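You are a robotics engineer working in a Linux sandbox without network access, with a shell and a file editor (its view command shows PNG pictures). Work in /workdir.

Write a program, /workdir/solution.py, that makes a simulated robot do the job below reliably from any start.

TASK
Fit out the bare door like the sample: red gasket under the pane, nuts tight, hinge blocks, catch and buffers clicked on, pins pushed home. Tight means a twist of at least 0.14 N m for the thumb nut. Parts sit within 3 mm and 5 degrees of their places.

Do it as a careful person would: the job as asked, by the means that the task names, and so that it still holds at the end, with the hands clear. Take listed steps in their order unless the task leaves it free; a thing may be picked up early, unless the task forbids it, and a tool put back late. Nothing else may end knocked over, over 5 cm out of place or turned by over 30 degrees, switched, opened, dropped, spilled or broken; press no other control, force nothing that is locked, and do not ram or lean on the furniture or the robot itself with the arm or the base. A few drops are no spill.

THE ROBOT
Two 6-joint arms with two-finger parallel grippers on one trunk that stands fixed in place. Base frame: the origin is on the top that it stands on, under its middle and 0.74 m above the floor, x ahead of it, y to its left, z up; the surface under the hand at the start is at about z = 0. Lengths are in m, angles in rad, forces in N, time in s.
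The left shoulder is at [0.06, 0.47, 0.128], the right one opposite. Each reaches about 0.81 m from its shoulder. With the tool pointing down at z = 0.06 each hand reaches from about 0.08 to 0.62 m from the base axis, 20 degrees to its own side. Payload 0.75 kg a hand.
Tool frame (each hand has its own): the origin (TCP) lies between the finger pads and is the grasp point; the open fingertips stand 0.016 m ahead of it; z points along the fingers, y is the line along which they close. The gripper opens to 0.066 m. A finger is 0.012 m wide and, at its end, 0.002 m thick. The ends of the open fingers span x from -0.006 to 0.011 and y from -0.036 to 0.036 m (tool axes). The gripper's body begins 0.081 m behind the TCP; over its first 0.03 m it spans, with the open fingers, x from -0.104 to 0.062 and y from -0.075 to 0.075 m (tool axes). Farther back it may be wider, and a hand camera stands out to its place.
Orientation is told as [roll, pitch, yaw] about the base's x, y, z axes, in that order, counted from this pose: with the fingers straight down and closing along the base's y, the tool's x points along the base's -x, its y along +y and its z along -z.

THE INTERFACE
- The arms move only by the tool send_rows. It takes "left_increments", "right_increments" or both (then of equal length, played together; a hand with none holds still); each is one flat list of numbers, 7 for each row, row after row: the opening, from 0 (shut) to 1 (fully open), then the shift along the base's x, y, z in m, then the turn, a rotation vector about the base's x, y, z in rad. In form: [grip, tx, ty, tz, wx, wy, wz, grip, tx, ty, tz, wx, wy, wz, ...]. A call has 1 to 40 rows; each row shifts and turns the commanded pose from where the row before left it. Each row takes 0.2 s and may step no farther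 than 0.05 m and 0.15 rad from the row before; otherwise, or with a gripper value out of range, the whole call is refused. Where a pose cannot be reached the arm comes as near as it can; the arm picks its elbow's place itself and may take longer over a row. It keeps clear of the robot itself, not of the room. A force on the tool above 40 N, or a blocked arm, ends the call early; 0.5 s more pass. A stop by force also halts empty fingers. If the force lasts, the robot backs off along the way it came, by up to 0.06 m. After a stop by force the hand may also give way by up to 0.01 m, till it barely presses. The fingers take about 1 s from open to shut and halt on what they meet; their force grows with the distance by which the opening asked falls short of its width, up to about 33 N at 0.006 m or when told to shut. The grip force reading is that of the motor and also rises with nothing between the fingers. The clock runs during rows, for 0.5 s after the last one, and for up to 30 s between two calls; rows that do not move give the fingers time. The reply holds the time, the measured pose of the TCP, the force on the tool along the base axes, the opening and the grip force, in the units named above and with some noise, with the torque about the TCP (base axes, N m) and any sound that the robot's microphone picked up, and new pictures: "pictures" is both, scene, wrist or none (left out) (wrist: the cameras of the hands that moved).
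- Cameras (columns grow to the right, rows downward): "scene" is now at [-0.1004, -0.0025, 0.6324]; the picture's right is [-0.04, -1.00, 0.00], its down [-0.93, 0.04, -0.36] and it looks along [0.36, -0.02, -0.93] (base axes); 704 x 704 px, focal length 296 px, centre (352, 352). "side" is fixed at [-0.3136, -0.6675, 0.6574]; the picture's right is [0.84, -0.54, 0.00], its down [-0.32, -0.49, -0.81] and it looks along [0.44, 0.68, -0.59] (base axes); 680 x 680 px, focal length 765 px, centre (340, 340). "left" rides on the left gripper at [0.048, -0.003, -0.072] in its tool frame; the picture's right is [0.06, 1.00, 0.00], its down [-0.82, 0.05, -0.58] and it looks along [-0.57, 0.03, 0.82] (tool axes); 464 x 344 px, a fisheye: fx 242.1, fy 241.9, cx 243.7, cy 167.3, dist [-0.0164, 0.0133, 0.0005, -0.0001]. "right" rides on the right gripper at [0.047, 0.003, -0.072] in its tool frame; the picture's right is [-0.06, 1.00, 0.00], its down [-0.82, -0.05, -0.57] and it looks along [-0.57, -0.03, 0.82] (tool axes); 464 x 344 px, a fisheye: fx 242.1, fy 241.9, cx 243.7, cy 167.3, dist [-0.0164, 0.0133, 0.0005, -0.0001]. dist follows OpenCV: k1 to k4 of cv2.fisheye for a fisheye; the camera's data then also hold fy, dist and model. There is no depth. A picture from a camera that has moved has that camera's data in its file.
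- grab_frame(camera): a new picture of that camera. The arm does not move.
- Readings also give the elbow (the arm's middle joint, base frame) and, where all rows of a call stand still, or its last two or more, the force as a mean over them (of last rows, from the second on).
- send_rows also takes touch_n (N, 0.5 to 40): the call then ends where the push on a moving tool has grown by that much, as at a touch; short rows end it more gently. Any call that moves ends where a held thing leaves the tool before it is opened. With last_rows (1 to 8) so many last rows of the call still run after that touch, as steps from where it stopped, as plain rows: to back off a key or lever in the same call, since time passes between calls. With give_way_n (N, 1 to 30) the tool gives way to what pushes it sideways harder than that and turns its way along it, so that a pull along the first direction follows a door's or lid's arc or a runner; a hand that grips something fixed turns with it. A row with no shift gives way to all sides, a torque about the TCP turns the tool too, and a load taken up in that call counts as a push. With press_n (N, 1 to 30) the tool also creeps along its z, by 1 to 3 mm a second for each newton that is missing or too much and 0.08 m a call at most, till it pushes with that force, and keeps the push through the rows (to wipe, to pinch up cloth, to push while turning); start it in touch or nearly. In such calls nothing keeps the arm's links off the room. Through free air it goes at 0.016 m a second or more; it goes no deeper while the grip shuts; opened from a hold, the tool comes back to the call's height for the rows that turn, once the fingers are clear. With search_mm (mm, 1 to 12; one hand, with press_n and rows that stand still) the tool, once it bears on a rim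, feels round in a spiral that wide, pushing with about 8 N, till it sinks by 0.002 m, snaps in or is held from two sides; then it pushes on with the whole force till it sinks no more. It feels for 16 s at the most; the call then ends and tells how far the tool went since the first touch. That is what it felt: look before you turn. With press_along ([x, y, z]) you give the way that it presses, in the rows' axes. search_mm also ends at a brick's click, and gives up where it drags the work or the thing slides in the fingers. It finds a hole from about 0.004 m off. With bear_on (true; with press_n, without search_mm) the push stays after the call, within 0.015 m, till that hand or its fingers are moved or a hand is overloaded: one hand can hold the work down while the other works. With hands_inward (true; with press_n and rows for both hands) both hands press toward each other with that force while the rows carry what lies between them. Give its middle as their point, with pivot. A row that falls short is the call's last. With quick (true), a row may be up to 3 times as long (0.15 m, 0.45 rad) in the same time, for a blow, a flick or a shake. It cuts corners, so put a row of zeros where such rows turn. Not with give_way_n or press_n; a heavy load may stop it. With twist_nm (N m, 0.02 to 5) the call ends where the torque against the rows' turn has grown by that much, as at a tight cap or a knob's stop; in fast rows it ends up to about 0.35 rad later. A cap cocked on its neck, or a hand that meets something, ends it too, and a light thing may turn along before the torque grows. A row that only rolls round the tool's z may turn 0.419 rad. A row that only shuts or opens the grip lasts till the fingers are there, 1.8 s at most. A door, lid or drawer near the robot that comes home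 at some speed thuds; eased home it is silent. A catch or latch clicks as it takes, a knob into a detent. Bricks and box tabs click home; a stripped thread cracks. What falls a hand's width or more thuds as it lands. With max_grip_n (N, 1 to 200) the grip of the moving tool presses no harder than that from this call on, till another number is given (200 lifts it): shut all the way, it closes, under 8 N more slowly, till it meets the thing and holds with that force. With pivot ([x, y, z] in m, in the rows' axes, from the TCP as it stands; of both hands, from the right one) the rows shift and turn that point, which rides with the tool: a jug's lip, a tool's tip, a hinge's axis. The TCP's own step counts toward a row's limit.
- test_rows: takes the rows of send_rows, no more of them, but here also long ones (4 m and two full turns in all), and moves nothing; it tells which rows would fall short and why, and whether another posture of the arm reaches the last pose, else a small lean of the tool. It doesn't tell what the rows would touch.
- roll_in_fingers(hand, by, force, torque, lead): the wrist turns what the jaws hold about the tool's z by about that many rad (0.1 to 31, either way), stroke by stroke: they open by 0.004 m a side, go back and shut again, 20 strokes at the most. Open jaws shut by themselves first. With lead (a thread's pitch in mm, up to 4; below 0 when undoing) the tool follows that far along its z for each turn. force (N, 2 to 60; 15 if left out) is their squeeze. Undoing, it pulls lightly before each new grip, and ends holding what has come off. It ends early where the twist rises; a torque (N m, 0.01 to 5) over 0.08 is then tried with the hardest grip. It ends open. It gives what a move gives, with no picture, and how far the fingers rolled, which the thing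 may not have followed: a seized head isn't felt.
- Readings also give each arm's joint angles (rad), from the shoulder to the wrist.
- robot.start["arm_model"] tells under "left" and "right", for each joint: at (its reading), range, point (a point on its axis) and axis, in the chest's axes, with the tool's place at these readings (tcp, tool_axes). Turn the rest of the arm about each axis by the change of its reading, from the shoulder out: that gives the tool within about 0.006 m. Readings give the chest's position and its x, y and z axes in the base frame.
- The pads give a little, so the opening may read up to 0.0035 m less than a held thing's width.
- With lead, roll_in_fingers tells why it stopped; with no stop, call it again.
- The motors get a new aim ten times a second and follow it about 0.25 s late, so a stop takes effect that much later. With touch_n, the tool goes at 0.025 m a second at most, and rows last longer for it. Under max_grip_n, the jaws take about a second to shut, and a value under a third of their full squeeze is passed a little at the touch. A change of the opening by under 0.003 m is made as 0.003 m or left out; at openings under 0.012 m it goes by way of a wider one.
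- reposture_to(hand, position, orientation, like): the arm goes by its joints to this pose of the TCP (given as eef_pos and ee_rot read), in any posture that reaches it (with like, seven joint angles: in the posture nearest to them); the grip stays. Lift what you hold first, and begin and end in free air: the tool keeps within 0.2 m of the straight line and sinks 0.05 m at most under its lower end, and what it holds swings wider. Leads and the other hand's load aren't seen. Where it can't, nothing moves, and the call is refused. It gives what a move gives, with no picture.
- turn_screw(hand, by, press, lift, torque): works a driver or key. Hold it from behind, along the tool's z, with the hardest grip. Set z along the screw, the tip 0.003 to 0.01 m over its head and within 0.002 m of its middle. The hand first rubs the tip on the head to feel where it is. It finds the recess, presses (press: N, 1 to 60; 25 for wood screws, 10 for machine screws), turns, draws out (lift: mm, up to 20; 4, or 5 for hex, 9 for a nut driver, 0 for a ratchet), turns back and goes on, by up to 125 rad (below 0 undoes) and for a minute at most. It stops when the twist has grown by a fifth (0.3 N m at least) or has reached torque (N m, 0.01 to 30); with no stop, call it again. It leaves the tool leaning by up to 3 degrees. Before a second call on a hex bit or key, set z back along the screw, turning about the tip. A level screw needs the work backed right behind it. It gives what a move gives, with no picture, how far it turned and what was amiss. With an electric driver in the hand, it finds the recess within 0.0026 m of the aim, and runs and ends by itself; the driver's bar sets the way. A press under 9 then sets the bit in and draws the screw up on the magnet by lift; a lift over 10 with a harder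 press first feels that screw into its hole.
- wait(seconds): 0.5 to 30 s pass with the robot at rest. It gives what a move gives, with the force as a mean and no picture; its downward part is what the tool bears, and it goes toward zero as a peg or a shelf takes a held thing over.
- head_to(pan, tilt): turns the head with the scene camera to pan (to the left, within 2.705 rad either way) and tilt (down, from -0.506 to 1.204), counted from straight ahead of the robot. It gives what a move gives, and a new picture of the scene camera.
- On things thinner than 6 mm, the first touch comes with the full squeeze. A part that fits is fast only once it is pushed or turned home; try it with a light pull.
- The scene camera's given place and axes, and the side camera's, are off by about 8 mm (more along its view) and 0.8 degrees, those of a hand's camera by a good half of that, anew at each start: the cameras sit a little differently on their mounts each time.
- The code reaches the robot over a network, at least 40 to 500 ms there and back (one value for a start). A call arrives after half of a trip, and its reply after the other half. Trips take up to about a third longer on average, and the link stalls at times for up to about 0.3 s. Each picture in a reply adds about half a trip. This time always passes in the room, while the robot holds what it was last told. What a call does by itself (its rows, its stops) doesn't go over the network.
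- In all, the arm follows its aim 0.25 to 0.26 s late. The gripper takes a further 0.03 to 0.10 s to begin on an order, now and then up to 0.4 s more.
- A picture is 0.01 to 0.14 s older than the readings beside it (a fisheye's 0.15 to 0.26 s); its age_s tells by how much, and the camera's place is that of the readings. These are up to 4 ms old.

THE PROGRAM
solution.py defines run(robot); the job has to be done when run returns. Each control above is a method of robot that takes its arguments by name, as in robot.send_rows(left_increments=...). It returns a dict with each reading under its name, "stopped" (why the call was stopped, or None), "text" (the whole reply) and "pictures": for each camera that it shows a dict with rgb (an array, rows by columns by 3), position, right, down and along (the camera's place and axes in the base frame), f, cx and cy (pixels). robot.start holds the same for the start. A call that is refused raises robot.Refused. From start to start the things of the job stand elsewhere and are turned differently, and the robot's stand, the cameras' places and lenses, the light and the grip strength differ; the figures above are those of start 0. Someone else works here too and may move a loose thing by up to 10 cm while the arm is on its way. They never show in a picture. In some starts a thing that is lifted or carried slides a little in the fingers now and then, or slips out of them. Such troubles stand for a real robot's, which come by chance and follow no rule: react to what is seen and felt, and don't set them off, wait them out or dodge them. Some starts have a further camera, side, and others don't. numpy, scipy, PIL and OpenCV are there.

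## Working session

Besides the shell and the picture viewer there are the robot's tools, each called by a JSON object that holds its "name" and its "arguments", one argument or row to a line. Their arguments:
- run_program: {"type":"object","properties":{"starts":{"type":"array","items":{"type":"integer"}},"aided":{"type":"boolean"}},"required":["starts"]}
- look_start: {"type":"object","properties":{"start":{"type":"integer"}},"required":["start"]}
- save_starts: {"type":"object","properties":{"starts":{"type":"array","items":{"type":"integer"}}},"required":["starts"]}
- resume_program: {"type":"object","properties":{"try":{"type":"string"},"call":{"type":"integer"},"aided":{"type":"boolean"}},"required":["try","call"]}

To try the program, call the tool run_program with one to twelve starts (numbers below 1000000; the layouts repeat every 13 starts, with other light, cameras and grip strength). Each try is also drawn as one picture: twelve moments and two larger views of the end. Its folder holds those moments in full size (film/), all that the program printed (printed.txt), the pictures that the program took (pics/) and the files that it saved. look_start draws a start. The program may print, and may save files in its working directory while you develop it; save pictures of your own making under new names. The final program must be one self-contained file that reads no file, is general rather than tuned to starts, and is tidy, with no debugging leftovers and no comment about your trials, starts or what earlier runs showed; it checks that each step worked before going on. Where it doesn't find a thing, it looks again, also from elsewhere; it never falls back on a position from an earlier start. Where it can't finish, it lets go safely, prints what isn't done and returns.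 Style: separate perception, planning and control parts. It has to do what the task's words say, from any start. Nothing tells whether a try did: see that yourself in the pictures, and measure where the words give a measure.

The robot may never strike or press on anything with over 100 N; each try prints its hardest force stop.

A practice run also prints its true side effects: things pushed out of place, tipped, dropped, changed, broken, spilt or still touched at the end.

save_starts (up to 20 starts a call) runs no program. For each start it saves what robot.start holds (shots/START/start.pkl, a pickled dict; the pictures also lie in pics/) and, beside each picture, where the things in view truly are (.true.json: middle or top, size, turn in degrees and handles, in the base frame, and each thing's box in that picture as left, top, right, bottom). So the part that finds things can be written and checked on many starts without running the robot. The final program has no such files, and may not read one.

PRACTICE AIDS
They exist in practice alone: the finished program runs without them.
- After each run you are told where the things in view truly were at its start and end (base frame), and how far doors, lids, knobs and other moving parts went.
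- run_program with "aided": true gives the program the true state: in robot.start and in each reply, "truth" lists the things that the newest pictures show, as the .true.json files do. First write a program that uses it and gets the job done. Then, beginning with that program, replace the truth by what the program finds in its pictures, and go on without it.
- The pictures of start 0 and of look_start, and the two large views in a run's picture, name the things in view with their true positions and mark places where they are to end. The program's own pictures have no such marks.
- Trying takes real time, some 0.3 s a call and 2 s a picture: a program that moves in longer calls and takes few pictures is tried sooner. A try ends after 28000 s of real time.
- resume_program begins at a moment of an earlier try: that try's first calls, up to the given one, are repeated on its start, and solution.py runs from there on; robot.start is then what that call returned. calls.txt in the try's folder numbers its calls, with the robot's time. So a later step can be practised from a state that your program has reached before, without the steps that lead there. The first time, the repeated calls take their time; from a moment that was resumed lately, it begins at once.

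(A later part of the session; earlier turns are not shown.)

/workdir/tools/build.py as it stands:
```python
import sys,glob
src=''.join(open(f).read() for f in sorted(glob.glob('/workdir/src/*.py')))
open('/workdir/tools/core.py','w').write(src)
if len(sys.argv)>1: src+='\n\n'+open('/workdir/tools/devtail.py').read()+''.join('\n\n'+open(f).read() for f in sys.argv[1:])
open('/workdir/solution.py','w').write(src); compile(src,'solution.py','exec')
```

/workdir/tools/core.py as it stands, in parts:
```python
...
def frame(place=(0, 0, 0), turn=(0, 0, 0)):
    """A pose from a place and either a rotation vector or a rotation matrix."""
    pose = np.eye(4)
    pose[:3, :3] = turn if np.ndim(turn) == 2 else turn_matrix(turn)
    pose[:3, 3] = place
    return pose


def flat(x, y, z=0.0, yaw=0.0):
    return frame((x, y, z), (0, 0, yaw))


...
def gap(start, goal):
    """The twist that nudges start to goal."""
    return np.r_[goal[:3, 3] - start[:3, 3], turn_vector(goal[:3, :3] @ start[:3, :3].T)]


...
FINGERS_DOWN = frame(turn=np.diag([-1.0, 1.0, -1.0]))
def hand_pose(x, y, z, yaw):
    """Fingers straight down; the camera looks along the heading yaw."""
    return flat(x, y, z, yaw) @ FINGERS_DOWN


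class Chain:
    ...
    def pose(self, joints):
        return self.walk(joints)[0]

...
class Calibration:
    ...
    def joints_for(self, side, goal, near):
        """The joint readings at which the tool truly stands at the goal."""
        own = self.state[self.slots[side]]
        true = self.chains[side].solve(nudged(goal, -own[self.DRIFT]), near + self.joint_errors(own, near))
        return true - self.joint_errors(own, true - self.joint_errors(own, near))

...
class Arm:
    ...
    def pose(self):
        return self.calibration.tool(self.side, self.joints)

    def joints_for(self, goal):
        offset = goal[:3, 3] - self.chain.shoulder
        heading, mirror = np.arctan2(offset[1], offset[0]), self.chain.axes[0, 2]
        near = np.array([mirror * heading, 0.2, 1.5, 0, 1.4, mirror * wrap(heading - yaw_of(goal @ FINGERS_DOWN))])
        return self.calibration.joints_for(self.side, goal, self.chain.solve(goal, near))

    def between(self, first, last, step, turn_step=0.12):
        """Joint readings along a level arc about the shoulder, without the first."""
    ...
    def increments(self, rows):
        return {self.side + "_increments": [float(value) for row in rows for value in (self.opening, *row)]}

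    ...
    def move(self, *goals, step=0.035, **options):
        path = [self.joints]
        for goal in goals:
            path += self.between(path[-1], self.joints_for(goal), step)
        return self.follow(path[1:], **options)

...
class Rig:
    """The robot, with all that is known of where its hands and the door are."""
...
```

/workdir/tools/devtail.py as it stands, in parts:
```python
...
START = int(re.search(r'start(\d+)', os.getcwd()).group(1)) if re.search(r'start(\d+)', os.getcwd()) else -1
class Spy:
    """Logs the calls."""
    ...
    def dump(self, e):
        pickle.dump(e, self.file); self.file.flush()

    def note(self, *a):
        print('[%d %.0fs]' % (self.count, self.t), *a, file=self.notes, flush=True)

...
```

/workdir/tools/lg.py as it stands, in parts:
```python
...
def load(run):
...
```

{"name": "run_program", "arguments": {
  "starts": [0,1,2,3],
  "aided": true
}}

```text
start 0: the program ran to its end; ended at 74 s after 47 calls; force stops 1, the hardest at 43 N; side effects: none; picture: runs/007_start0/film.png
truly, at the start (base frame, m): bare housing door middle [0.207, -0.029, 0.016], turned -96.0 degrees; window gasket middle [0.308, 0.232, 0.018], turned -62.0 degrees; laser window pane middle [0.382, 0.272, 0.019], turned -62.0 degrees; glazing bar middle [0.019, 0.29, 0.004], turned -99.0 degrees; glazing bar middle [0.138, 0.234, 0.004], turned -97.0 degrees; hinge pin middle [0.297, -0.264, 0.02], turned 106.0 degrees; hinge pin middle [0.339, -0.267, 0.02], turned 94.0 degrees; thumb nut middle [-0.011, -0.111, 0.007], turned -58.0 degrees; thumb nut middle [0.054, -0.254, 0.007], turned -83.0 degrees; thumb nut middle [0.057, -0.203, 0.007], turned -127.0 degrees; thumb nut middle [-0.004, -0.26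, 0.007], turned -123.0 degrees; hinge block middle [0.061, -0.106, 0.016], turned -89.0 degrees; hinge block middle [0.161, -0.287, 0.016], turned -116.0 degrees; magnetic catch middle [0.141, -0.368, 0.009], turned -59.0 degrees; rubber buffer middle [0.126, -0.227, 0.009], turned -89.0 degrees; rubber buffer middle [0.102, -0.271, 0.009], turned -64.0 degrees
truly, at the end (base frame, m): bare housing door middle [0.207, -0.029, 0.016], turned -96.0 degrees; window gasket middle [0.308, 0.232, 0.018], turned -62.0 degrees; laser window pane middle [0.382, 0.272, 0.019], turned -62.0 degrees; glazing bar middle [0.019, 0.29, 0.004], turned -99.0 degrees; glazing bar middle [0.138, 0.234, 0.004], turned -97.0 degrees; hinge pin middle [0.297, -0.264, 0.02], turned 106.0 degrees; hinge pin middle [0.339, -0.267, 0.02], turned 94.0 degrees; thumb nut middle [-0.011, -0.111, 0.007], turned -58.0 degrees; thumb nut middle [0.054, -0.254, 0.007], turned -83.0 degrees; thumb nut middle [0.057, -0.203, 0.007], turned -127.0 degrees; thumb nut middle [-0.004, -0.26, 0.007], turned -123.0 degrees; hinge block middle [0.061, -0.106, 0.016], turned -89.0 degrees; hinge block middle [0.161, -0.287, 0.016], turned -116.0 degrees; magnetic catch middle [0.141, -0.368, 0.009], turned -59.0 degrees; rubber buffer middle [0.126, -0.227, 0.009], turned -89.0 degrees; rubber buffer middle [0.102, -0.271, 0.009], turned -64.0 degrees

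start 1: the program ran to its end; ended at 75 s after 46 calls; force stops 0; side effects: none; picture: runs/007_start1/film.png
truly, at the start (base frame, m): bare housing door middle [0.194, 0.075, 0.016], turned -111.0 degrees; window gasket middle [0.233, 0.345, 0.018], turned -91.0 degrees; laser window pane middle [0.317, 0.343, 0.019], turned -91.0 degrees; glazing bar middle [0.01, 0.279, 0.004], turned -107.0 degrees; glazing bar middle [0.124, 0.332, 0.004], turned -63.0 degrees; hinge pin middle [0.248, -0.2, 0.02], turned 70.0 degrees; hinge pin middle [0.28, -0.226, 0.02], turned 58.0 degrees; thumb nut middle [0.047, -0.167, 0.007], turned -96.0 degrees; thumb nut middle [0.049, -0.08, 0.007], turned -113.0 degrees; thumb nut middle [0.041, -0.209, 0.007], turned -115.0 degrees; thumb nut middle [0.028, -0.311, 0.007], turned -110.0 degrees; hinge block middle [0.236, -0.096, 0.016], turned -83.0 degrees; hinge block middle [0.153, -0.207, 0.016], turned -87.0 degrees; magnetic catch middle [0.149, -0.34, 0.009], turned -97.0 degrees; rubber buffer middle [0.105, -0.095, 0.009], turned -55.0 degrees; rubber buffer middle [0.091, -0.222, 0.009], turned -83.0 degrees
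truly, at the end (base frame, m): bare housing door middle [0.194, 0.075, 0.016], turned -111.0 degrees; window gasket middle [0.233, 0.345, 0.018], turned -91.0 degrees; laser window pane middle [0.317, 0.343, 0.019], turned -91.0 degrees; glazing bar middle [0.01, 0.279, 0.004], turned -107.0 degrees; glazing bar middle [0.124, 0.332, 0.004], turned -63.0 degrees; hinge pin middle [0.248, -0.2, 0.02], turned 70.0 degrees; hinge pin middle [0.28, -0.226, 0.02], turned 58.0 degrees; thumb nut middle [0.047, -0.167, 0.007], turned -96.0 degrees; thumb nut middle [0.049, -0.08, 0.007], turned -113.0 degrees; thumb nut middle [0.041, -0.209, 0.007], turned -115.0 degrees; thumb nut middle [0.028, -0.311, 0.007], turned -110.0 degrees; hinge block middle [0.236, -0.096, 0.016], turned -83.0 degrees; hinge block middle [0.153, -0.207, 0.016], turned -87.0 degrees; magnetic catch middle [0.149, -0.34, 0.009], turned -97.0 degrees; rubber buffer middle [0.105, -0.095, 0.009], turned -55.0 degrees; rubber buffer middle [0.091, -0.222, 0.009], turned -83.0 degrees

start 2: the program ran to its end; ended at 72 s after 46 calls; force stops 0; side effects: none; picture: runs/007_start2/film.png
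truly, at the start (base frame, m): bare housing door middle [0.177, 0.019, 0.016], turned -70.0 degrees; window gasket middle [0.174, 0.273, 0.018], turned -97.0 degrees; laser window pane middle [0.257, 0.262, 0.019], turned -97.0 degrees; glazing bar middle [0.005, 0.163, 0.004], turned -100.0 degrees; glazing bar middle [0.092, 0.256, 0.004], turned -95.0 degrees; hinge pin middle [0.291, -0.256, 0.02], turned 118.0 degrees; hinge pin middle [0.332, -0.25, 0.02], turned 106.0 degrees; thumb nut middle [0.03, -0.164, 0.007], turned -88.0 degrees; thumb nut middle [0.004, -0.247, 0.007], turned -105.0 degrees; thumb nut middle [0.06, -0.219, 0.007], turned -75.0 degrees; thumb nut middle [-0.013, -0.293, 0.007], turned -64.0 degrees; hinge block middle [0.202, -0.168, 0.016], turned -113.0 degrees; hinge block middle [0.216, -0.302, 0.016], turned -86.0 degrees; magnetic catch middle [0.169, -0.273, 0.009], turned -75.0 degrees; rubber buffer middle [0.018, -0.079, 0.009], turned -99.0 degrees; rubber buffer middle [0.122, -0.178, 0.009], turned -109.0 degrees
truly, at the end (base frame, m): bare housing door middle [0.177, 0.019, 0.016], turned -71.0 degrees; window gasket middle [0.174, 0.273, 0.018], turned -97.0 degrees; laser window pane middle [0.257, 0.262, 0.019], turned -97.0 degrees; glazing bar middle [0.005, 0.163, 0.004], turned -100.0 degrees; glazing bar middle [0.092, 0.256, 0.004], turned -95.0 degrees; hinge pin middle [0.291, -0.256, 0.02], turned 118.0 degrees; hinge pin middle [0.332, -0.25, 0.02], turned 106.0 degrees; thumb nut middle [0.03, -0.164, 0.007], turned -88.0 degrees; thumb nut middle [0.004, -0.247, 0.007], turned -105.0 degrees; thumb nut middle [0.06, -0.219, 0.007], turned -75.0 degrees; thumb nut middle [-0.013, -0.293, 0.007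], turned -64.0 degrees; hinge block middle [0.202, -0.168, 0.016], turned -113.0 degrees; hinge block middle [0.216, -0.302, 0.016], turned -86.0 degrees; magnetic catch middle [0.169, -0.273, 0.009], turned -75.0 degrees; rubber buffer middle [0.018, -0.079, 0.009], turned -99.0 degrees; rubber buffer middle [0.122, -0.178, 0.009], turned -109.0 degrees

start 3: the program ran to its end; ended at 70 s after 47 calls; force stops 0; side effects: none; picture: runs/007_start3/film.png
truly, at the start (base frame, m): bare housing door middle [0.185, 0.094, 0.016], turned -100.0 degrees; window gasket middle [0.264, 0.327, 0.018], turned -85.0 degrees; laser window pane middle [0.347, 0.334, 0.019], turned -85.0 degrees; glazing bar middle [0.012, 0.209, 0.004], turned -78.0 degrees; glazing bar middle [0.094, 0.311, 0.004], turned -113.0 degrees; hinge pin middle [0.355, -0.178, 0.02], turned 89.0 degrees; hinge pin middle [0.394, -0.192, 0.02], turned 77.0 degrees; thumb nut middle [-0.01, -0.096, 0.007], turned -108.0 degrees; thumb nut middle [0.047, -0.098, 0.007], turned -75.0 degrees; thumb nut middle [0.028, -0.145, 0.007], turned -57.0 degrees; thumb nut middle [0.059, -0.224, 0.007], turned -106.0 degrees; hinge block middle [0.261, -0.12, 0.016], turned -86.0 degrees; hinge block middle [0.102, -0.114, 0.016], turned -78.0 degrees; magnetic catch middle [0.153, -0.221, 0.009], turned -93.0 degrees; rubber buffer middle [0.139, -0.09, 0.009], turned -57.0 degrees; rubber buffer middle [0.082, -0.181, 0.009], turned -92.0 degrees
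truly, at the end (base frame, m): bare housing door middle [0.185, 0.094, 0.016], turned -100.0 degrees; window gasket middle [0.264, 0.327, 0.018], turned -85.0 degrees; laser window pane middle [0.347, 0.334, 0.019], turned -85.0 degrees; glazing bar middle [0.012, 0.209, 0.004], turned -78.0 degrees; glazing bar middle [0.094, 0.311, 0.004], turned -113.0 degrees; hinge pin middle [0.355, -0.178, 0.02], turned 89.0 degrees; hinge pin middle [0.394, -0.192, 0.02], turned 77.0 degrees; thumb nut middle [-0.01, -0.096, 0.007], turned -108.0 degrees; thumb nut middle [0.047, -0.098, 0.007], turned -75.0 degrees; thumb nut middle [0.028, -0.145, 0.007], turned -57.0 degrees; thumb nut middle [0.059, -0.224, 0.007], turned -106.0 degrees; hinge block middle [0.261, -0.12, 0.016], turned -86.0 degrees; hinge block middle [0.102, -0.114, 0.016], turned -78.0 degrees; magnetic catch middle [0.153, -0.221, 0.009], turned -93.0 degrees; rubber buffer middle [0.139, -0.09, 0.009], turned -57.0 degrees; rubber buffer middle [0.082, -0.181, 0.009], turned -92.0 degrees
```

View /workdir/view/a.png

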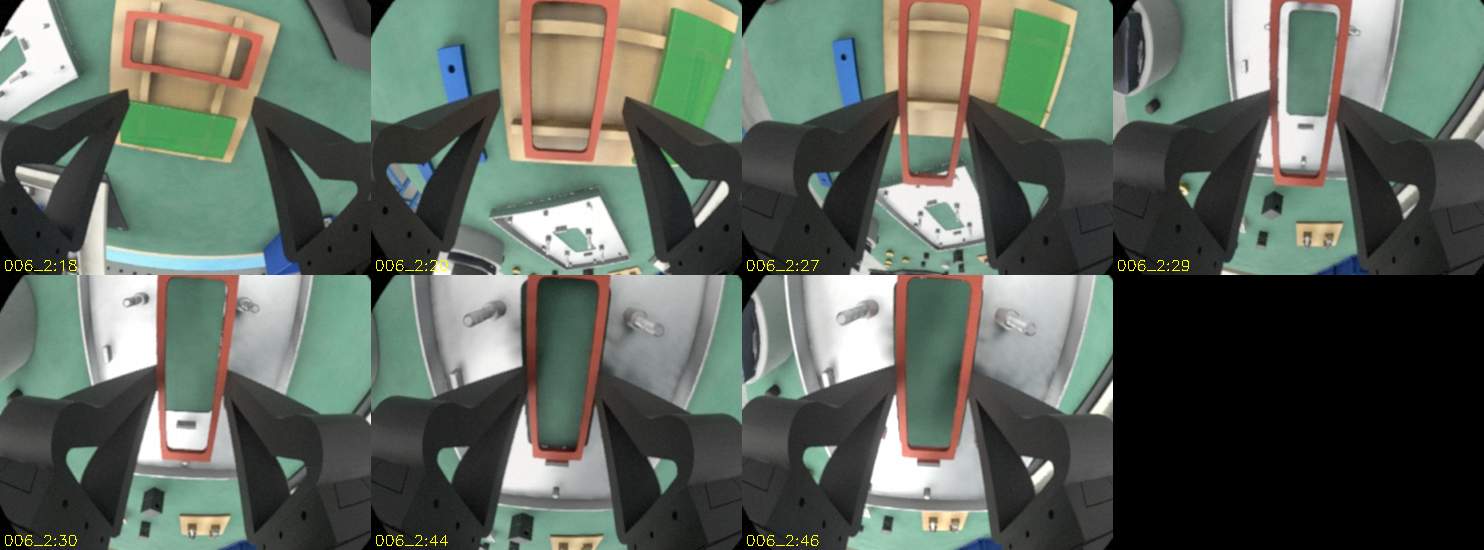

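```bash
cd /workdir; for s in 0 1; do echo == $s; awk '/radius/{print} /contact/{f=1} f' runs/007_start$s/notes.txt | cut -c1-235 | sed 's/  */ /g; s/\.0//g'; done
```

```text
== 0
[2 4s] radius 0.3244169190497321 [ 1 0.1 2.1 0 0.9 1]
[10 14s] contact
[11 16s] off [ 0 15 0 0 0 0] dq [-0.9 0.6 -0.8 1.9 1.3 -4.2] F [-3.2 -6.4 22.4] T [-0.3 -0.6 -0.7] tau [-0.4 -6.3 -1.9 -0.2 1.7 0.1] dp [ 0 -0 0]
[12 17s] off [ 0 15 20 0 0 0] dq [-0.9 0.8 -0.7 1.9 1 -4.2] F [ 1.1 0.2 27.7] T [-0.9 0.6 0] tau [-0.3 -8.8 -6 -0.1 0.3 -0] dp [ 0 0 -0.1]
[13 18s] off [ 0 15 40 0 0 0] dq [ -0.5 -5.6 8.2 1.6 -12.3 -5.3] F [ 3.8 4.6 30.7] T [ 0.2 -0.7 0] tau [ -0.2 -10.5 -8.9 -0.1 -0.9 0] dp [-0.2 -0.1 -0.1]
[14 20s] off [ 0 30 40 0 0 0] dq [ -0.5 -5.6 8.2 1.7 -12.3 -4.3] F [ 1.8 1.8 34.7] T [ 1.3 -1.2 0] tau [ -0.2 -11.5 -8.5 -0.1 -0.3 0] dp [-0.2 -0.1 -0.1]
[15 21s] > send_rows STOP:stopped in row 4 (right hand): the force on the tool passed its limit at 43 N (the readings are from after the stop); the commanded pose is now the measured one stopped in row 4 (right hand): the force on th
[15 21s] off [ 0 30 60 0 0 0] dq [-7.6 -7.6 8.9 4.8 -9.4 -7.5] F [ 5.2 5.8 40.5] T [-0.6 -0.2 -0.2] tau [ -0.4 -13.7 -11.6 -0.2 -1 0] dp [ 0.9 -1.6 0.4]
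[16 23s] off [ 0 30 60 0 25 0] dq [-6 -8.1 11.1 6 11.1 -9.4] F [-0.7 -1 -0.2] T [ 0.6 -0.4 0.3] tau [ 0 0.1 0.5 -0 0.2 -0] dp [-2.4 -5.3 0.4]
[17 24s] off [ 0 30 60 0 -25 0] dq [ -3.5 -7.8 10 2.3 -23.6 -4.4] F [-2.6 -3.8 4.2] T [-1 1.3 -0.1] tau [-0 -0.7 1.1 0 1.1 0] dp [ 1.5 0.9 0.1]
[18 26s] off [ 0 30 60 0 0 0] dq [-3.1 -7.8 8.9 4.7 -7 -5] F [-1 -2.6 0.4] T [-0.3 0.3 0] tau [-0.2 0.2 1 -0.1 0.6 -0] dp [-0.5 -1.2 0.5]
[19 27s] off [ 0 30 60 25 0 0] dq [-3.6 -7.5 9.3 23.7 -9.4 -4.8] F [-1.2 -2.4 0.6] T [ 0.3 -0.6 0.8] tau [-0 0 0.9 -0.1 0.5 -0.1] dp [-2.7 0.6 0.3]
[20 29s] off [ 0 30 60 -25 0 0] dq [ -2.9 -8.1 8.9 -18.6 -9.7 -7.4] F [-1.6 -1.9 1] T [ 0.9 -0.4 -0.8] tau [-0 -0.2 0.7 0.1 0.4 0.1] dp [ 2.8 -2.7 0.6]
[21 30s] off [ 0 30 60 0 0 0] dq [ -2.1 -7.9 8.5 -0.3 -10 -5.6] F [-0.8 -1.9 0.8] T [ 0 -0.8 0.4] tau [-0.1 -0.1 0.6 -0.1 0.4 -0] dp [ 0.3 -0.8 0.6]
[22 32s] off [ 20 30 60 0 0 0] dq [ 12.8 -7.2 8.2 1.9 -12.9 -6.1] F [-0.2 -1.1 1] T [-0.7 0.2 0.3] tau [-0.1 -0.1 0.3 -0.1 0.3 -0] dp [-3.6 2.5 0.4]
[23 33s] off [-20 30 60 0 0 0] dq [-13.9 -7.4 8.7 2.7 -17.7 -5.2] F [ 0.2 0.9 0.4] T [-0.6 -0.3 0.5] tau [ 0.2 -0.2 -0.4 -0 -0.1 -0] dp [ 3.8 -1.5 0.3]
[24 34s] off [ 0 30 60 0 0 0] dq [ -6.5 -8.1 9.1 1.9 -12.9 -6.4] F [-0.2 -1.7 0.1] T [ 1.1 0.1 0.3] tau [-0.2 0.1 0.5 -0.1 0.2 -0] dp [ 1.4 -1.1 0.5]
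[25 36s] off [ 0 30 60 0 0 60] dq [ -2.1 -7.6 8.4 -4.8 -11.9 58.4] F [ 1 0.6 0.2] T [-0.3 0.7 -0.2] tau [-0.2 -0.1 -0.4 -0 -0.1 0] dp [ 1.1 -0.9 0.5]
[26 38s] off [ 0 30 60 0 0 0] dq [ -1.6 -6.2 7.2 4.7 -11.9 1.6] F [-0.9 -0.7 0.3] T [-0.1 -0.2 0.1] tau [ 0.1 0 0.4 0 0.2 -0] dp [-0.1 0.3 0.3]
[27 39s] off [ 0 30 30 0 0 0] dq [ -2.2 -4.1 -16.8 1.2 -11.9 -2.3] F [-1.8 -3.1 0.3] T [-0.6 0.8 0.6] tau [-0 0.4 1.4 -0 0.8 -0.1] dp [ 5.7 7.6 4.8]
[28 40s] off [ 0 15 15 0 0 0] dq [ -1.9 -5.5 -30.9 9.1 -18.7 -7.8] F [-0.8 -0.8 -1.4] T [-0.6 0 -0.6] tau [ 0 0.6 0.8 0 0.3 0.1] dp [ 8.5 14.2 8.4]
[29 42s] off [ 0 0 0 0 0 0] dq [ -2.8 -6.8 -52.6 5.9 -17.5 -6.7] F [ 0.2 0.3 -3.2] T [ 0.1 0 -0.2] tau [-0 1.1 0.6 0 -0.1 0] dp [ 13.8 20.7 13.9]
[30 43s] off [ 0 -20 0 0 0 0] dq [ -1.5 -24.4 -53.2 2.5 -19 -3.4] F [ 0.1 0.6 -2.7] T [ 0 -0.5 0.1] tau [ 0.1 0.8 0.4 -0 -0.1 -0] dp [ 15.1 22.5 20.1]
[31 45s] off [ 0 -40 0 0 0 0] dq [ -1 -40.7 -54.2 -0.7 -19.9 -0.4] F [ 0.5 0.3 -3.6] T [ 0.2 -0.7 0.6] tau [-0 1.1 0.6 -0.1 -0.1 -0.1] dp [ 16.5 24 26]
[32 46s] off [ 0 0 0 0 0 0] dq [ -1.1 -26.7 -54.8 -0.1 -21.2 -3.6] F [-1.5 -2.1 0.9] T [-0.1 -0.2 0.4] tau [ 0.1 -0.1 0.7 -0 0.5 -0] dp [ 16 23.4 21.3]
[32 46s] press_n
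[33 49s] off [ 0 0 0 0 0 0] dq [ -1 23.4 -37.8 -0.8 -96.8 -2.9] F [-2.1 -4.2 15] T [-1.5 2.7 1] tau [-0.1 -4.4 -1.4 -0 1.1 -0.1] dp [ 17.9 26.2 0.4]
[34 51s] off [ 0 0 0 0 0 0] dq [ -1 23.4 -37.8 -0.8 -96.8 -2.9] F [-2.3 -5.4 17.5] T [-1.7 1.9 1] tau [-0.3 -5.2 -1.6 -0.2 1.2 -0.1] dp [ 17.9 26.2 0.4]
[35 53s] off [ 0 0 0 0 0 0] dq [ -1.6 22.2 -37.7 -0.3 -83.5 -2.6] F [ 0.3 -0.5 2.6] T [-0.4 0.3 0.4] tau [-0.1 -0.8 -0.4 -0.1 0.1 -0] dp [ 16.6 24 0.7]
[36 54s] off [ 0 0 0 0 0 0] dq [ -1.3 22.3 -37.4 -0.3 -83.9 -2.4] F [ 0.3 0.2 0.8] T [-0.6 0.4 0.3] tau [-0 -0.2 -0.2 -0 0 -0] dp [ 16.5 24 0.6]
[37 56s] off [ 0 -40 0 0 0 0] dq [ -2.6 1 -38.7 6.1 -90.4 -5.5] F [ 2.2 3.5 -2] T [-0.5 0.3 0.1] tau [ 0 0.3 -1.1 0 -0.7 -0] dp [ 18.4 27.7 8.4]
[38 57s] off [ 0 0 0 0 0 0] dq [ -1.4 16.3 -37.9 1 -86.3 -0.4] F [ 0.1 -0.9 1.6] T [ 0.4 -0.5 0.5] tau [-0.1 -0.5 -0.2 -0.1 0.1 -0.1] dp [ 17.1 25.2 2.8]
[38 57s] press_n give way
[39 60s] off [ 0 0 0 0 0 0] dq [ -5.7 19.7 -32.6 11.3 -98.6 -14.6] F [-3 -4.8 19.4] T [-2.3 2.2 0.9] tau [ 0 -5.8 -2 -0 1.3 -0.1] dp [ 17.1 25.2 0.5]
[40 63s] off [ 0 0 0 0 0 0] dq [ -6.6 21.7 -35.1 12 -70.1 -15.6] F [-0.3 -0.7 4.9] T [-1 -0.2 0.2] tau [-0 -1.5 -0.7 -0.1 0.2 -0] dp [ 14.5 21 0.2]
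[41 64s] off [ 0 -40 0 0 0 0] dq [ -6 2.7 -33.3 13.5 -79.8 -18.3] F [ 2 2.9 -2] T [-0.3 0.8 0.1] tau [-0 0.4 -0.9 0 -0.6 -0] dp [ 16 24 6.4]
[42 66s] off [ 0 0 0 0 0 0] dq [ -7.4 17.9 -30.9 18.1 -80.7 -20.6] F [-0.5 0.2 1.5] T [-0.7 -0.1 -0.2] tau [ 0.2 -0.5 -0.2 0.1 0.1 0] dp [ 14.5 22.1 0.6]
[42 66s] bear_on
[43 68s] off [ 0 0 0 0 0 0] dq [ -7.4 16.8 -27.8 19.6 -88 -19.6] F [-3.8 -5.1 21] T [-2.7 1 -0.4] tau [ 0.1 -6.2 -2.1 0 1.4 0] dp [ 14.5 22.5 0.3]
[44 70s] off [ 0 0 0 0 0 0] dq [ -7.4 16.8 -27.8 19.6 -88 -19.6] F [-3.9 -5.2 21.9] T [-2.4 1.1 -0.3] tau [ 0.1 -6.6 -2.3 0.1 1.4 0] dp [ 14.5 22.5 0.3]
[45 71s] off [ 0 -40 0 0 0 0] dq [ -6.6 12.2 -21.1 16.2 -111.2 -21.1] F [ 1.1 2.1 0.9] T [-0.5 0.8 -0.3] tau [ 0.1 -0.5 -1 0.1 -0.4 0] dp [ 16.1 24.4 0.5]
[46 73s] off [ 0 -80 0 0 0 0] dq [ -6.7 -16.4 -21.3 18.5 -110.1 -23.4] F [ 1.7 3.3 -1.9] T [-0.7 0.5 -0.2] tau [ 0.1 0.4 -0.9 0.1 -0.6 0] dp [ 17.5 27 10.5]
[47 74s] off [ 0 -120 0 0 0 0] dq [ -6.2 -56.7 -20.4 16.7 -115.8 -21.7] F [ 2.1 3.9 -1.5] T [-0.6 0 -0.2] tau [ 0.1 0.2 -1.2 0 -0.8 0] dp [ 20.2 30.8 24.6]
== 1
[2 4s] radius 0.48411804344058895 [ 1.4 0.5 1.4 -0 1.2 1.4]
[9 13s] contact
[10 15s] off [ 0 15 0 0 0 0] dq [-0.6 1.5 -2.6 1.7 3.4 -2.4] F [-1.4 -5.9 13] T [-0.4 -0.2 0.3] tau [ 0.2 -5.5 -1.4 0 1.4 -0] dp [-0 -0 0]
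[11 16s] off [ 0 15 20 0 0 0] dq [-0.7 -0.8 1.4 2.3 -1.2 -0.7] F [ 0.2 2.8 16.5] T [-0.9 0.4 0.5] tau [ 0.2 -8.1 -5.1 0.1 -0.3 -0.1] dp [-0.1 -0.1 0]
[12 18s] off [ 0 15 40 0 0 0] dq [-0.9 -2 3.5 2.8 -4.1 0.9] F [ 1.4 7.6 17.6] T [-0.2 0.4 0.8] tau [ 0.1 -9.3 -7.1 -0 -1.4 -0.1] dp [-0.1 -0.1 -0]
[13 19s] off [ 0 30 40 0 0 0] dq [ -1.1 -4.9 8.6 3.6 -10.2 2.4] F [ 1 5.9 24.2] T [-0.1 0.7 0.1] tau [ 0.1 -12.2 -8.3 0.1 -1 -0] dp [-0.2 -0.2 0]
[14 21s] off [ 0 30 60 0 0 0] dq [ -2 -6.2 10.9 6.1 -12.9 0.4] F [ 2.3 11.6 28.2] T [ 0.3 0.5 -0.8] tau [ -0.2 -14.8 -11.3 0.1 -2.2 0.1] dp [-0.2 -0.3 -0]
[15 22s] off [ 0 30 60 0 25 0] dq [-2.3 -6 10.9 6.1 -1.9 -0.9] F [ 2.5 13.1 24.5] T [ 3.9 0.7 -1.1] tau [ -0.2 -13.5 -11.2 0.2 -2.8 0.1] dp [-0.5 -2.5 -0]
[16 24s] off [ 0 30 60 0 -25 0] dq [-2.7 -9 16.5 6.7 -7.5 -0.6] F [ 0.4 3.1 33.4] T [-2.1 0.3 -0.5] tau [ 0 -16 -9.6 0.1 -0.1 0.1] dp [-0.5 -2.9 -0.1]
[17 25s] off [ 0 30 60 0 0 0] dq [ -2.6 -10.3 18.8 7.1 -10.4 -0.7] F [ 1.3 7.6 29.5] T [ 0.3 1.3 -0.1] tau [ 0 -14.9 -10.3 0.2 -1.3 0] dp [-0.6 -2.9 -0.1]
[18 27s] off [ 0 30 60 25 0 0] dq [ -9.2 -11 20.6 22.8 -11.1 -1.1] F [ 2.9 5.3 25.3] T [ 0.4 -0.1 0.2] tau [ -0.9 -12.7 -8.6 -0.3 -1 -0] dp [-0.4 -3.3 -0.2]
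[19 28s] off [ 0 30 60 -25 0 0] dq [ 4 -11.5 19.9 -8.6 -10.8 -0.2] F [-1 6.7 28.4] T [ 1.9 1.6 -0.8] tau [ 1 -14.4 -9.7 0.5 -1.2 0.1] dp [-0.9 -3 0.2]
[20 30s] off [ 0 30 60 0 0 0] dq [ -0.8 -11.4 20 2.6 -10.2 1.1] F [ 1 5.3 25.9] T [ 1.3 0.5 0.2] tau [ 0 -13 -8.7 0 -1 -0] dp [-0.7 -3.2 0.1]
[21 31s] off [ 20 30 60 0 0 0] dq [ -0.8 -11.2 20.1 2.6 -10.5 1.1] F [ 3.3 6.3 28] T [ 0.6 0.6 -1.3] tau [ -1.1 -14.1 -9.6 -0.3 -1.2 0.1] dp [-0.7 -3.2 0]
[22 33s] off [-20 30 60 0 0 0] dq [ -5.1 -11.4 20.4 13.8 -9.9 0.9] F [-1.1 6.8 25.8] T [ 0.7 0.7 -0.3] tau [ 1.1 -13 -9 0.6 -1.2 0] dp [-0.7 -3.4 0]
[23 34s] off [ 0 30 60 0 0 0] dq [ -5.3 -11.2 20.4 13.7 -10.2 0.7] F [ 1.1 7.8 28.8] T [-0.1 1.5 -0.6] tau [ 0.1 -14.5 -10.1 0.3 -1.3 0.1] dp [-0.6 -3.4 -0.1]
[24 36s] off [ 0 30 60 0 0 60] dq [ -3.8 -12.4 22.2 9.7 -12.9 58.1] F [ 0.8 5.5 27.9] T [ 0.7 1.4 0.4] tau [ 0.1 -13.9 -9.2 0.2 -1 -0] dp [-0.6 -3.3 0]
[25 37s] off [ 0 30 60 0 0 0] dq [ -3.8 -12.1 21.6 9.6 -11.2 7] F [ 0.9 6.2 28.1] T [ 0.6 0.5 -1.2] tau [ -0 -14.1 -9.5 0.2 -1.1 0.1] dp [-0.6 -3.5 0]
[26 39s] off [ 0 30 30 0 0 0] dq [-2.4 -5.4 9.9 5.6 3.4 8.1] F [-1.3 -4.8 23.6] T [ 0.7 1 -0.7] tau [ 0.1 -10.7 -4.6 0.2 1.2 0.1] dp [-0.5 -3.3 0]
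[27 40s] off [ 0 15 15 0 0 0] dq [-2.9 -0.2 1.3 6.4 14.1 5.3] F [-1.2 -4.1 17.4] T [-2.3 0.3 -0.4] tau [ 0.2 -7.6 -2.9 0.1 1.3 0] dp [-0.4 -3.2 -0.1]
[28 42s] off [ 0 0 0 0 0 0] dq [-3.2 0.1 0.5 5.4 7.4 4.5] F [-1.5 -5.4 8.8] T [-1.6 0.3 -0.3] tau [ 0.2 -3.4 -0.3 0.1 1.4 0] dp [ 0.2 -1.7 -0.1]
[29 43s] off [ 0 -20 0 0 0 0] dq [-2.2 0.6 -0.9 3.9 5 6.1] F [-0.8 -1.9 -0.5] T [-0.5 0.7 -0.4] tau [ 0.2 0.5 0.9 0.2 0.5 0] dp [ 0.2 -0.8 0]
[30 45s] off [ 0 -40 0 0 0 0] dq [-2.4 -7.9 -0.9 -1.7 1.3 6.3] F [ 0.6 3.7 -2.3] T [ 0.1 0.5 0] tau [ 0 0.7 -0.6 0.1 -0.8 -0] dp [ 1.6 0.6 4]
[31 46s] off [ 0 0 0 0 0 0] dq [-2.5 0.8 -1.2 0.6 -1.6 5.2] F [-0.6 -3.3 4.2] T [ 0.6 -0.6 -0.5] tau [-0 -1.7 -0.1 -0 0.6 0.1] dp [ 1.2 0.4 -0.1]
[31 46s] press_n
[32 49s] off [ 0 0 0 0 0 0] dq [ -3.4 0 0 2.4 -11.9 4.6] F [-1.1 -5.4 19.3] T [-3 0.3 -0.3] tau [ 0 -8.4 -3 0 1.5 0] dp [ 1.6 2.1 -0.1]
[33 51s] off [ 0 0 0 0 0 0] dq [ -3.4 0 0 2.4 -11.9 4.6] F [-1.1 -5.8 21.1] T [-3 0.7 -0.8] tau [-0.1 -9.2 -3.3 0 1.6 0.1] dp [ 1.6 2.1 -0.1]
[34 53s] off [ 0 0 0 0 0 0] dq [-3.4 0.8 -1.7 3.7 6.5 5] F [-0.9 -4.2 5] T [ 0.6 -0.1 0.1] tau [ 0.1 -1.9 0.1 0 0.8 -0] dp [ 0.8 -1 0.1]
[35 54s] off [ 0 0 0 0 0 0] dq [-3.4 0.8 -1.7 3.7 6.5 5] F [-0.8 -4.8 3.5] T [ 0.1 -0.1 -0.1] tau [-0.1 -1.2 0.6 -0 1 0] dp [ 0.8 -1 0.1]
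[36 56s] off [ 0 -40 0 0 0 0] dq [-3.1 -9.7 -1.9 -1.7 4.3 5.7] F [ 0.8 3.5 -2.3] T [-0.5 -0.2 0] tau [-0.1 0.7 -0.5 -0.1 -0.7 0] dp [ 1.9 0.5 5.2]
[37 57s] off [ 0 0 0 0 0 0] dq [-2.9 1.9 -3 -0.5 5 5.3] F [-0.6 -4.1 2.8] T [ 0.9 -0.2 -0.1] tau [-0.1 -0.9 0.6 -0 0.8 0] dp [ 1.4 -0.5 -0.1]
[37 57s] press_n give way
[38 60s] off [ 0 0 0 0 0 0] dq [ -3.2 -5 8.6 2.3 -20.5 5.9] F [-1.3 -4.4 18.8] T [-2.2 0.3 -0.4] tau [ 0.2 -8.3 -3.3 0.1 1.2 0] dp [ 1.4 1.6 0]
[39 63s] off [ 0 0 0 0 0 0] dq [-3.1 -4.2 8.5 1.5 1 6.3] F [-0.6 -2.6 5.6] T [ 0.4 -0.1 -0.5] tau [ 0 -2.4 -0.6 0 0.5 0.1] dp [ 0.7 -2.7 -0.2]
[40 64s] off [ 0 -40 0 0 0 0] dq [ -3.7 -13.9 6.8 3.3 2.6 4.9] F [ 0.8 3.6 -2.4] T [ 0.6 -0.6 -0.2] tau [-0.1 0.7 -0.7 -0 -0.8 0] dp [ 0.9 -1.4 4.9]
[41 66s] off [ 0 0 0 0 0 0] dq [-3.9 -2.9 5.6 -0.6 1.2 4.4] F [-0.3 -2.2 3.3] T [ 0.4 -0.5 -0.5] tau [-0.1 -1.4 -0.2 -0 0.4 0.1] dp [ 1.6 -2.1 -0.1]
[41 66s] bear_on
[42 68s] off [ 0 0 0 0 0 0] dq [ -3.8 -6.3 11.1 0.8 -13.8 5.9] F [-0.9 -4.9 19.2] T [-3.2 0 -0.8] tau [-0.1 -8.3 -3.1 -0 1.4 0.1] dp [ 1.6 -0.5 0]
[43 70s] off [ 0 0 0 0 0 0] dq [ -3.8 -6.3 11.1 0.8 -13.8 5.9] F [-1 -5.3 21.2] T [-3 0.4 -0.3] tau [-0.1 -9.2 -3.5 -0 1.5 0] dp [ 1.6 -0.5 -0]
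[44 72s] off [ 0 -40 0 0 0 0] dq [ -3.8 -14.3 25.1 1.2 -34 5.7] F [ 0.2 3.4 3.3] T [-1 0.4 -0.5] tau [ 0.2 -1.8 -1.9 0.1 -0.6 0] dp [ 1.6 -0.2 -0]
[45 73s] off [ 0 -80 0 0 0 0] dq [ -3.9 -40.4 27.9 -1.2 -39.4 4.6] F [ 1 5.4 -1.9] T [ 0.2 -0.1 0.1] tau [ 0 0.4 -1.3 -0 -1.1 -0] dp [ 2.6 2.6 11.8]
[46 74s] off [ 0 -120 0 0 0 0] dq [ -3.8 -81.9 28 -1.7 -36.7 4.5] F [ 1.1 6 -1.2] T [-0.8 0 -0.1] tau [ 0 0.2 -1.5 -0 -1.1 0] dp [ 3.2 5.7 31.8]
```

```bash
cd /workdir; cat > exp/e4.py <<'E'
def run(robot):
    spy=Spy(robot); rig=Rig(spy); spy.rig=rig; note=spy.note; arm=rig.arms['right']; out=[]
    arm.opening=0.55; arm.move(hand_pose(0.2,-0.22,0.12,0),still=2)
    def probe(tag,centre,ang,yaw,z,r0,r1,lean=0):
        d=np.array([np.cos(ang),np.sin(ang)]); rs=np.arange(r0,r1,0.005*np.sign(r1-r0))[:30]
        poses=[flat(*(centre+d*r),z,yaw)@frame(turn=(0,lean,0))@FINGERS_DOWN for r in rs]
        q=arm.joints_for(poses[0])
        if abs(q[5])>2.95: return
        pre=[arm.chain.pose(j) for j in [arm.joints]+arm.between(arm.joints,q,0.1,0.7)]
        P=pre+poses[1:]; rows=[gap(a,b) for a,b in zip(P,P[1:])][:40]
        t=robot.test_rows(**arm.increments(rows))['text']
        m=re.search(r'rows? (\d+)',t) if 'fall short' in t else None
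        k=int(m.group(1))-(len(pre)-1) if m else 99
        rr=rs[k] if 0<=k<len(rs) else -1 if k<0 else 0
        out.append((tag,centre,ang,yaw,z,lean,rr,t)); note(tag,'ang %.0f yaw %.0f z %.3f lean %.1f -> %.3f'%(np.degrees(ang),np.degrees(yaw),z,lean,rr),t[:200] if len(out)%24==1 else '')
    Y=np.radians(np.arange(-180,180,20))
    if START==0:
        for ang in (-90,-45,0):
            for yaw in Y: probe('mast',np.zeros(2),np.radians(ang),yaw,0.018,0.19,0.045)
    elif START==1:
        for ang in (50,90):
            for yaw in Y: probe('base',np.array([0.06,-0.47]),np.radians(ang),yaw,0.018,0.22,0.075)
        for yaw in Y: probe('base',np.array([0.06,-0.47]),np.radians(50),yaw,0.11,0.22,0.075)
    else:
        for yaw in Y: probe('mast',np.zeros(2),np.radians(-60),yaw,0.11,0.19,0.045)
        for z in (0.018,0.04,0.11): probe('reach',np.array([0.06,-0.47]),np.radians(75),0.5,z,0.5,0.65)
        for lean in (-0.4,0.4):
            for yaw in (-130,50): probe('base',np.array([0.06,-0.47]),np.radians(50),np.radians(yaw),0.018,0.22,0.075,lean)
            for yaw in (-60,120): probe('mast',np.zeros(2),np.radians(-60),np.radians(yaw),0.018,0.19,0.045,lean)
    pickle.dump(out,open('probe.pkl','wb'))
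E
python3 tools/build.py exp/e4.py
```

```text
(no output)
```

{"name": "run_program", "arguments": {
  "starts": [0,1,2],
  "aided": true
}}

```text
start 0: the program ran to its end; ended at 11 s after 52 calls; force stops 0; side effects: none; picture: runs/008_start0/film.png
truly, at the start (base frame, m): bare housing door middle [0.207, -0.029, 0.016], turned -96.0 degrees; window gasket middle [0.308, 0.232, 0.018], turned -62.0 degrees; laser window pane middle [0.382, 0.272, 0.019], turned -62.0 degrees; glazing bar middle [0.019, 0.29, 0.004], turned -99.0 degrees; glazing bar middle [0.138, 0.234, 0.004], turned -97.0 degrees; hinge pin middle [0.297, -0.264, 0.02], turned 106.0 degrees; hinge pin middle [0.339, -0.267, 0.02], turned 94.0 degrees; thumb nut middle [-0.011, -0.111, 0.007], turned -58.0 degrees; thumb nut middle [0.054, -0.254, 0.007], turned -83.0 degrees; thumb nut middle [0.057, -0.203, 0.007], turned -127.0 degrees; thumb nut middle [-0.004, -0.26, 0.007], turned -123.0 degrees; hinge block middle [0.061, -0.106, 0.016], turned -89.0 degrees; hinge block middle [0.161, -0.287, 0.016], turned -116.0 degrees; magnetic catch middle [0.141, -0.368, 0.009], turned -59.0 degrees; rubber buffer middle [0.126, -0.227, 0.009], turned -89.0 degrees; rubber buffer middle [0.102, -0.271, 0.009], turned -64.0 degrees
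truly, at the end (base frame, m): bare housing door middle [0.207, -0.029, 0.016], turned -96.0 degrees; window gasket middle [0.308, 0.232, 0.018], turned -62.0 degrees; laser window pane middle [0.382, 0.272, 0.019], turned -62.0 degrees; glazing bar middle [0.019, 0.29, 0.004], turned -99.0 degrees; glazing bar middle [0.138, 0.234, 0.004], turned -97.0 degrees; hinge pin middle [0.297, -0.264, 0.02], turned 106.0 degrees; hinge pin middle [0.339, -0.267, 0.02], turned 94.0 degrees; thumb nut middle [-0.011, -0.111, 0.007], turned -58.0 degrees; thumb nut middle [0.054, -0.254, 0.007], turned -83.0 degrees; thumb nut middle [0.057, -0.203, 0.007], turned -127.0 degrees; thumb nut middle [-0.004, -0.26, 0.007], turned -123.0 degrees; hinge block middle [0.061, -0.106, 0.016], turned -89.0 degrees; hinge block middle [0.161, -0.287, 0.016], turned -116.0 degrees; magnetic catch middle [0.141, -0.368, 0.009], turned -59.0 degrees; rubber buffer middle [0.126, -0.227, 0.009], turned -89.0 degrees; rubber buffer middle [0.102, -0.271, 0.009], turned -64.0 degrees

start 1: the program ran to its end; ended at 12 s after 49 calls; force stops 0; side effects: none; picture: runs/008_start1/film.png
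truly, at the start (base frame, m): bare housing door middle [0.194, 0.075, 0.016], turned -111.0 degrees; window gasket middle [0.233, 0.345, 0.018], turned -91.0 degrees; laser window pane middle [0.317, 0.343, 0.019], turned -91.0 degrees; glazing bar middle [0.01, 0.279, 0.004], turned -107.0 degrees; glazing bar middle [0.124, 0.332, 0.004], turned -63.0 degrees; hinge pin middle [0.248, -0.2, 0.02], turned 70.0 degrees; hinge pin middle [0.28, -0.226, 0.02], turned 58.0 degrees; thumb nut middle [0.047, -0.167, 0.007], turned -96.0 degrees; thumb nut middle [0.049, -0.08, 0.007], turned -113.0 degrees; thumb nut middle [0.041, -0.209, 0.007], turned -115.0 degrees; thumb nut middle [0.028, -0.311, 0.007], turned -110.0 degrees; hinge block middle [0.236, -0.096, 0.016], turned -83.0 degrees; hinge block middle [0.153, -0.207, 0.016], turned -87.0 degrees; magnetic catch middle [0.149, -0.34, 0.009], turned -97.0 degrees; rubber buffer middle [0.105, -0.095, 0.009], turned -55.0 degrees; rubber buffer middle [0.091, -0.222, 0.009], turned -83.0 degrees
truly, at the end (base frame, m): bare housing door middle [0.194, 0.075, 0.016], turned -111.0 degrees; window gasket middle [0.233, 0.345, 0.018], turned -91.0 degrees; laser window pane middle [0.317, 0.343, 0.019], turned -91.0 degrees; glazing bar middle [0.01, 0.279, 0.004], turned -107.0 degrees; glazing bar middle [0.124, 0.332, 0.004], turned -63.0 degrees; hinge pin middle [0.248, -0.2, 0.02], turned 70.0 degrees; hinge pin middle [0.28, -0.226, 0.02], turned 58.0 degrees; thumb nut middle [0.047, -0.167, 0.007], turned -96.0 degrees; thumb nut middle [0.049, -0.08, 0.007], turned -113.0 degrees; thumb nut middle [0.041, -0.209, 0.007], turned -115.0 degrees; thumb nut middle [0.028, -0.311, 0.007], turned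 -110.0 degrees; hinge block middle [0.236, -0.096, 0.016], turned -83.0 degrees; hinge block middle [0.153, -0.207, 0.016], turned -87.0 degrees; magnetic catch middle [0.149, -0.34, 0.009], turned -97.0 degrees; rubber buffer middle [0.105, -0.095, 0.009], turned -55.0 degrees; rubber buffer middle [0.091, -0.222, 0.009], turned -83.0 degrees

start 2: the program ran to its end; ended at 5 s after 27 calls; force stops 0; side effects: none; picture: runs/008_start2/film.png
truly, at the start (base frame, m): bare housing door middle [0.177, 0.019, 0.016], turned -70.0 degrees; window gasket middle [0.174, 0.273, 0.018], turned -97.0 degrees; laser window pane middle [0.257, 0.262, 0.019], turned -97.0 degrees; glazing bar middle [0.005, 0.163, 0.004], turned -100.0 degrees; glazing bar middle [0.092, 0.256, 0.004], turned -95.0 degrees; hinge pin middle [0.291, -0.256, 0.02], turned 118.0 degrees; hinge pin middle [0.332, -0.25, 0.02], turned 106.0 degrees; thumb nut middle [0.03, -0.164, 0.007], turned -88.0 degrees; thumb nut middle [0.004, -0.247, 0.007], turned -105.0 degrees; thumb nut middle [0.06, -0.219, 0.007], turned -75.0 degrees; thumb nut middle [-0.013, -0.293, 0.007], turned -64.0 degrees; hinge block middle [0.202, -0.168, 0.016], turned -113.0 degrees; hinge block middle [0.216, -0.302, 0.016], turned -86.0 degrees; magnetic catch middle [0.169, -0.273, 0.009], turned -75.0 degrees; rubber buffer middle [0.018, -0.079, 0.009], turned -99.0 degrees; rubber buffer middle [0.122, -0.178, 0.009], turned -109.0 degrees
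truly, at the end (base frame, m): bare housing door middle [0.177, 0.019, 0.016], turned -70.0 degrees; window gasket middle [0.174, 0.273, 0.018], turned -97.0 degrees; laser window pane middle [0.257, 0.262, 0.019], turned -97.0 degrees; glazing bar middle [0.005, 0.163, 0.004], turned -100.0 degrees; glazing bar middle [0.092, 0.256, 0.004], turned -95.0 degrees; hinge pin middle [0.291, -0.256, 0.02], turned 118.0 degrees; hinge pin middle [0.332, -0.25, 0.02], turned 106.0 degrees; thumb nut middle [0.03, -0.164, 0.007], turned -88.0 degrees; thumb nut middle [0.004, -0.247, 0.007], turned -105.0 degrees; thumb nut middle [0.06, -0.219, 0.007], turned -75.0 degrees; thumb nut middle [-0.013, -0.293, 0.007], turned -64.0 degrees; hinge block middle [0.202, -0.168, 0.016], turned -113.0 degrees; hinge block middle [0.216, -0.302, 0.016], turned -86.0 degrees; magnetic catch middle [0.169, -0.273, 0.009], turned -75.0 degrees; rubber buffer middle [0.018, -0.079, 0.009], turned -99.0 degrees; rubber buffer middle [0.122, -0.178, 0.009], turned -109.0 degrees
```

```bash
cd /workdir; ./py - <<'E'
import pickle,numpy as np,collections
for s in range(3):
    out=pickle.load(open(f'runs/008_start{s}/probe.pkl','rb')); G=collections.OrderedDict()
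    for tag,c,ang,yaw,z,lean,rr,t in out: G.setdefault((tag,round(np.degrees(ang)),z,lean),[]).append('%d:%d'%(round(np.degrees(yaw)),round(rr*1e3)))
    for k,v in G.items(): print(k,' '.join(v))
    print(out[3][-1][:500])
E
```

```text
('mast', -90, 0.018, 0) -180:100 -160:95 -140:90 -120:80 -100:85 -60:80 -40:90 -20:95 0:95 20:95 40:90 60:80 80:125 100:130 120:115 140:90 160:95
('mast', -45, 0.018, 0) -180:85 -160:90 -140:105 -120:100 -80:80 -60:80 -40:85 -20:75 0:85 20:90 40:100 60:100 80:90 100:80 120:110 140:120 160:110
('mast', 0, 0.018, 0) -180:115 -160:105 -140:85 -120:90 -80:95 -60:90 -40:85 -20:75 0:80 20:75 40:80 60:90 80:95 100:95 120:90 140:85 160:100
right hand would fall short: row 29, 30, 31, 32, 33, 34, 35, 36 (row 29: the arm would meet the robot's body; short by 0.004 m and 0.0 rad; no clear posture reaches the last pose from here)
('base', 50, 0.018, 0) -180:160 -160:150 -100:140 -80:155 -60:160 -40:155 -20:155 0:160 20:155 40:140 60:135 80:145 100:155 120:160 140:155 160:155
('base', 90, 0.018, 0) -180:145 -160:150 -140:150 -120:135 -60:150 -40:155 -20:150 0:150 20:155 40:150 60:135 80:125 100:135 120:150 140:155 160:150
('base', 50, 0.11, 0) -180:75 -160:0 -100:0 -80:75 -60:75 -40:80 -20:80 0:80 20:75 40:0 60:0 80:75 100:80 120:80 140:80 160:75
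right hand would fall short: row 16, 17, 18, 19, 20, 21, 22, 23, 24, 25, 26, 27, 28, 29, 30, 31, 32 (row 16: the arm would meet the robot's body; short by 0.007 m and 0.0 rad; no clear posture reaches the last pose from here)
('mast', -60, 0.11, 0) -180:50 -160:55 -140:75 -120:75 -80:45 -60:0 -40:55 -20:55 0:50 20:55 40:75 60:75 80:60 100:0 120:95 140:105 160:90
('reach', 75, 0.018, 0) 29:605
('reach', 75, 0.04, 0) 29:600
('reach', 75, 0.11, 0) 29:580
('base', 50, 0.018, -0.4) 50:200
('mast', -60, 0.018, -0.4) -60:120 120:65
('base', 50, 0.018, 0.4) 50:115
('mast', -60, 0.018, 0.4) -60:55 120:180
right hand would fall short: row 29, 30, 31, 32, 33, 34, 35 (row 29: the arm would meet the robot's body; short by 0.005 m and 0.0 rad; no clear posture reaches the last pose from here)
```

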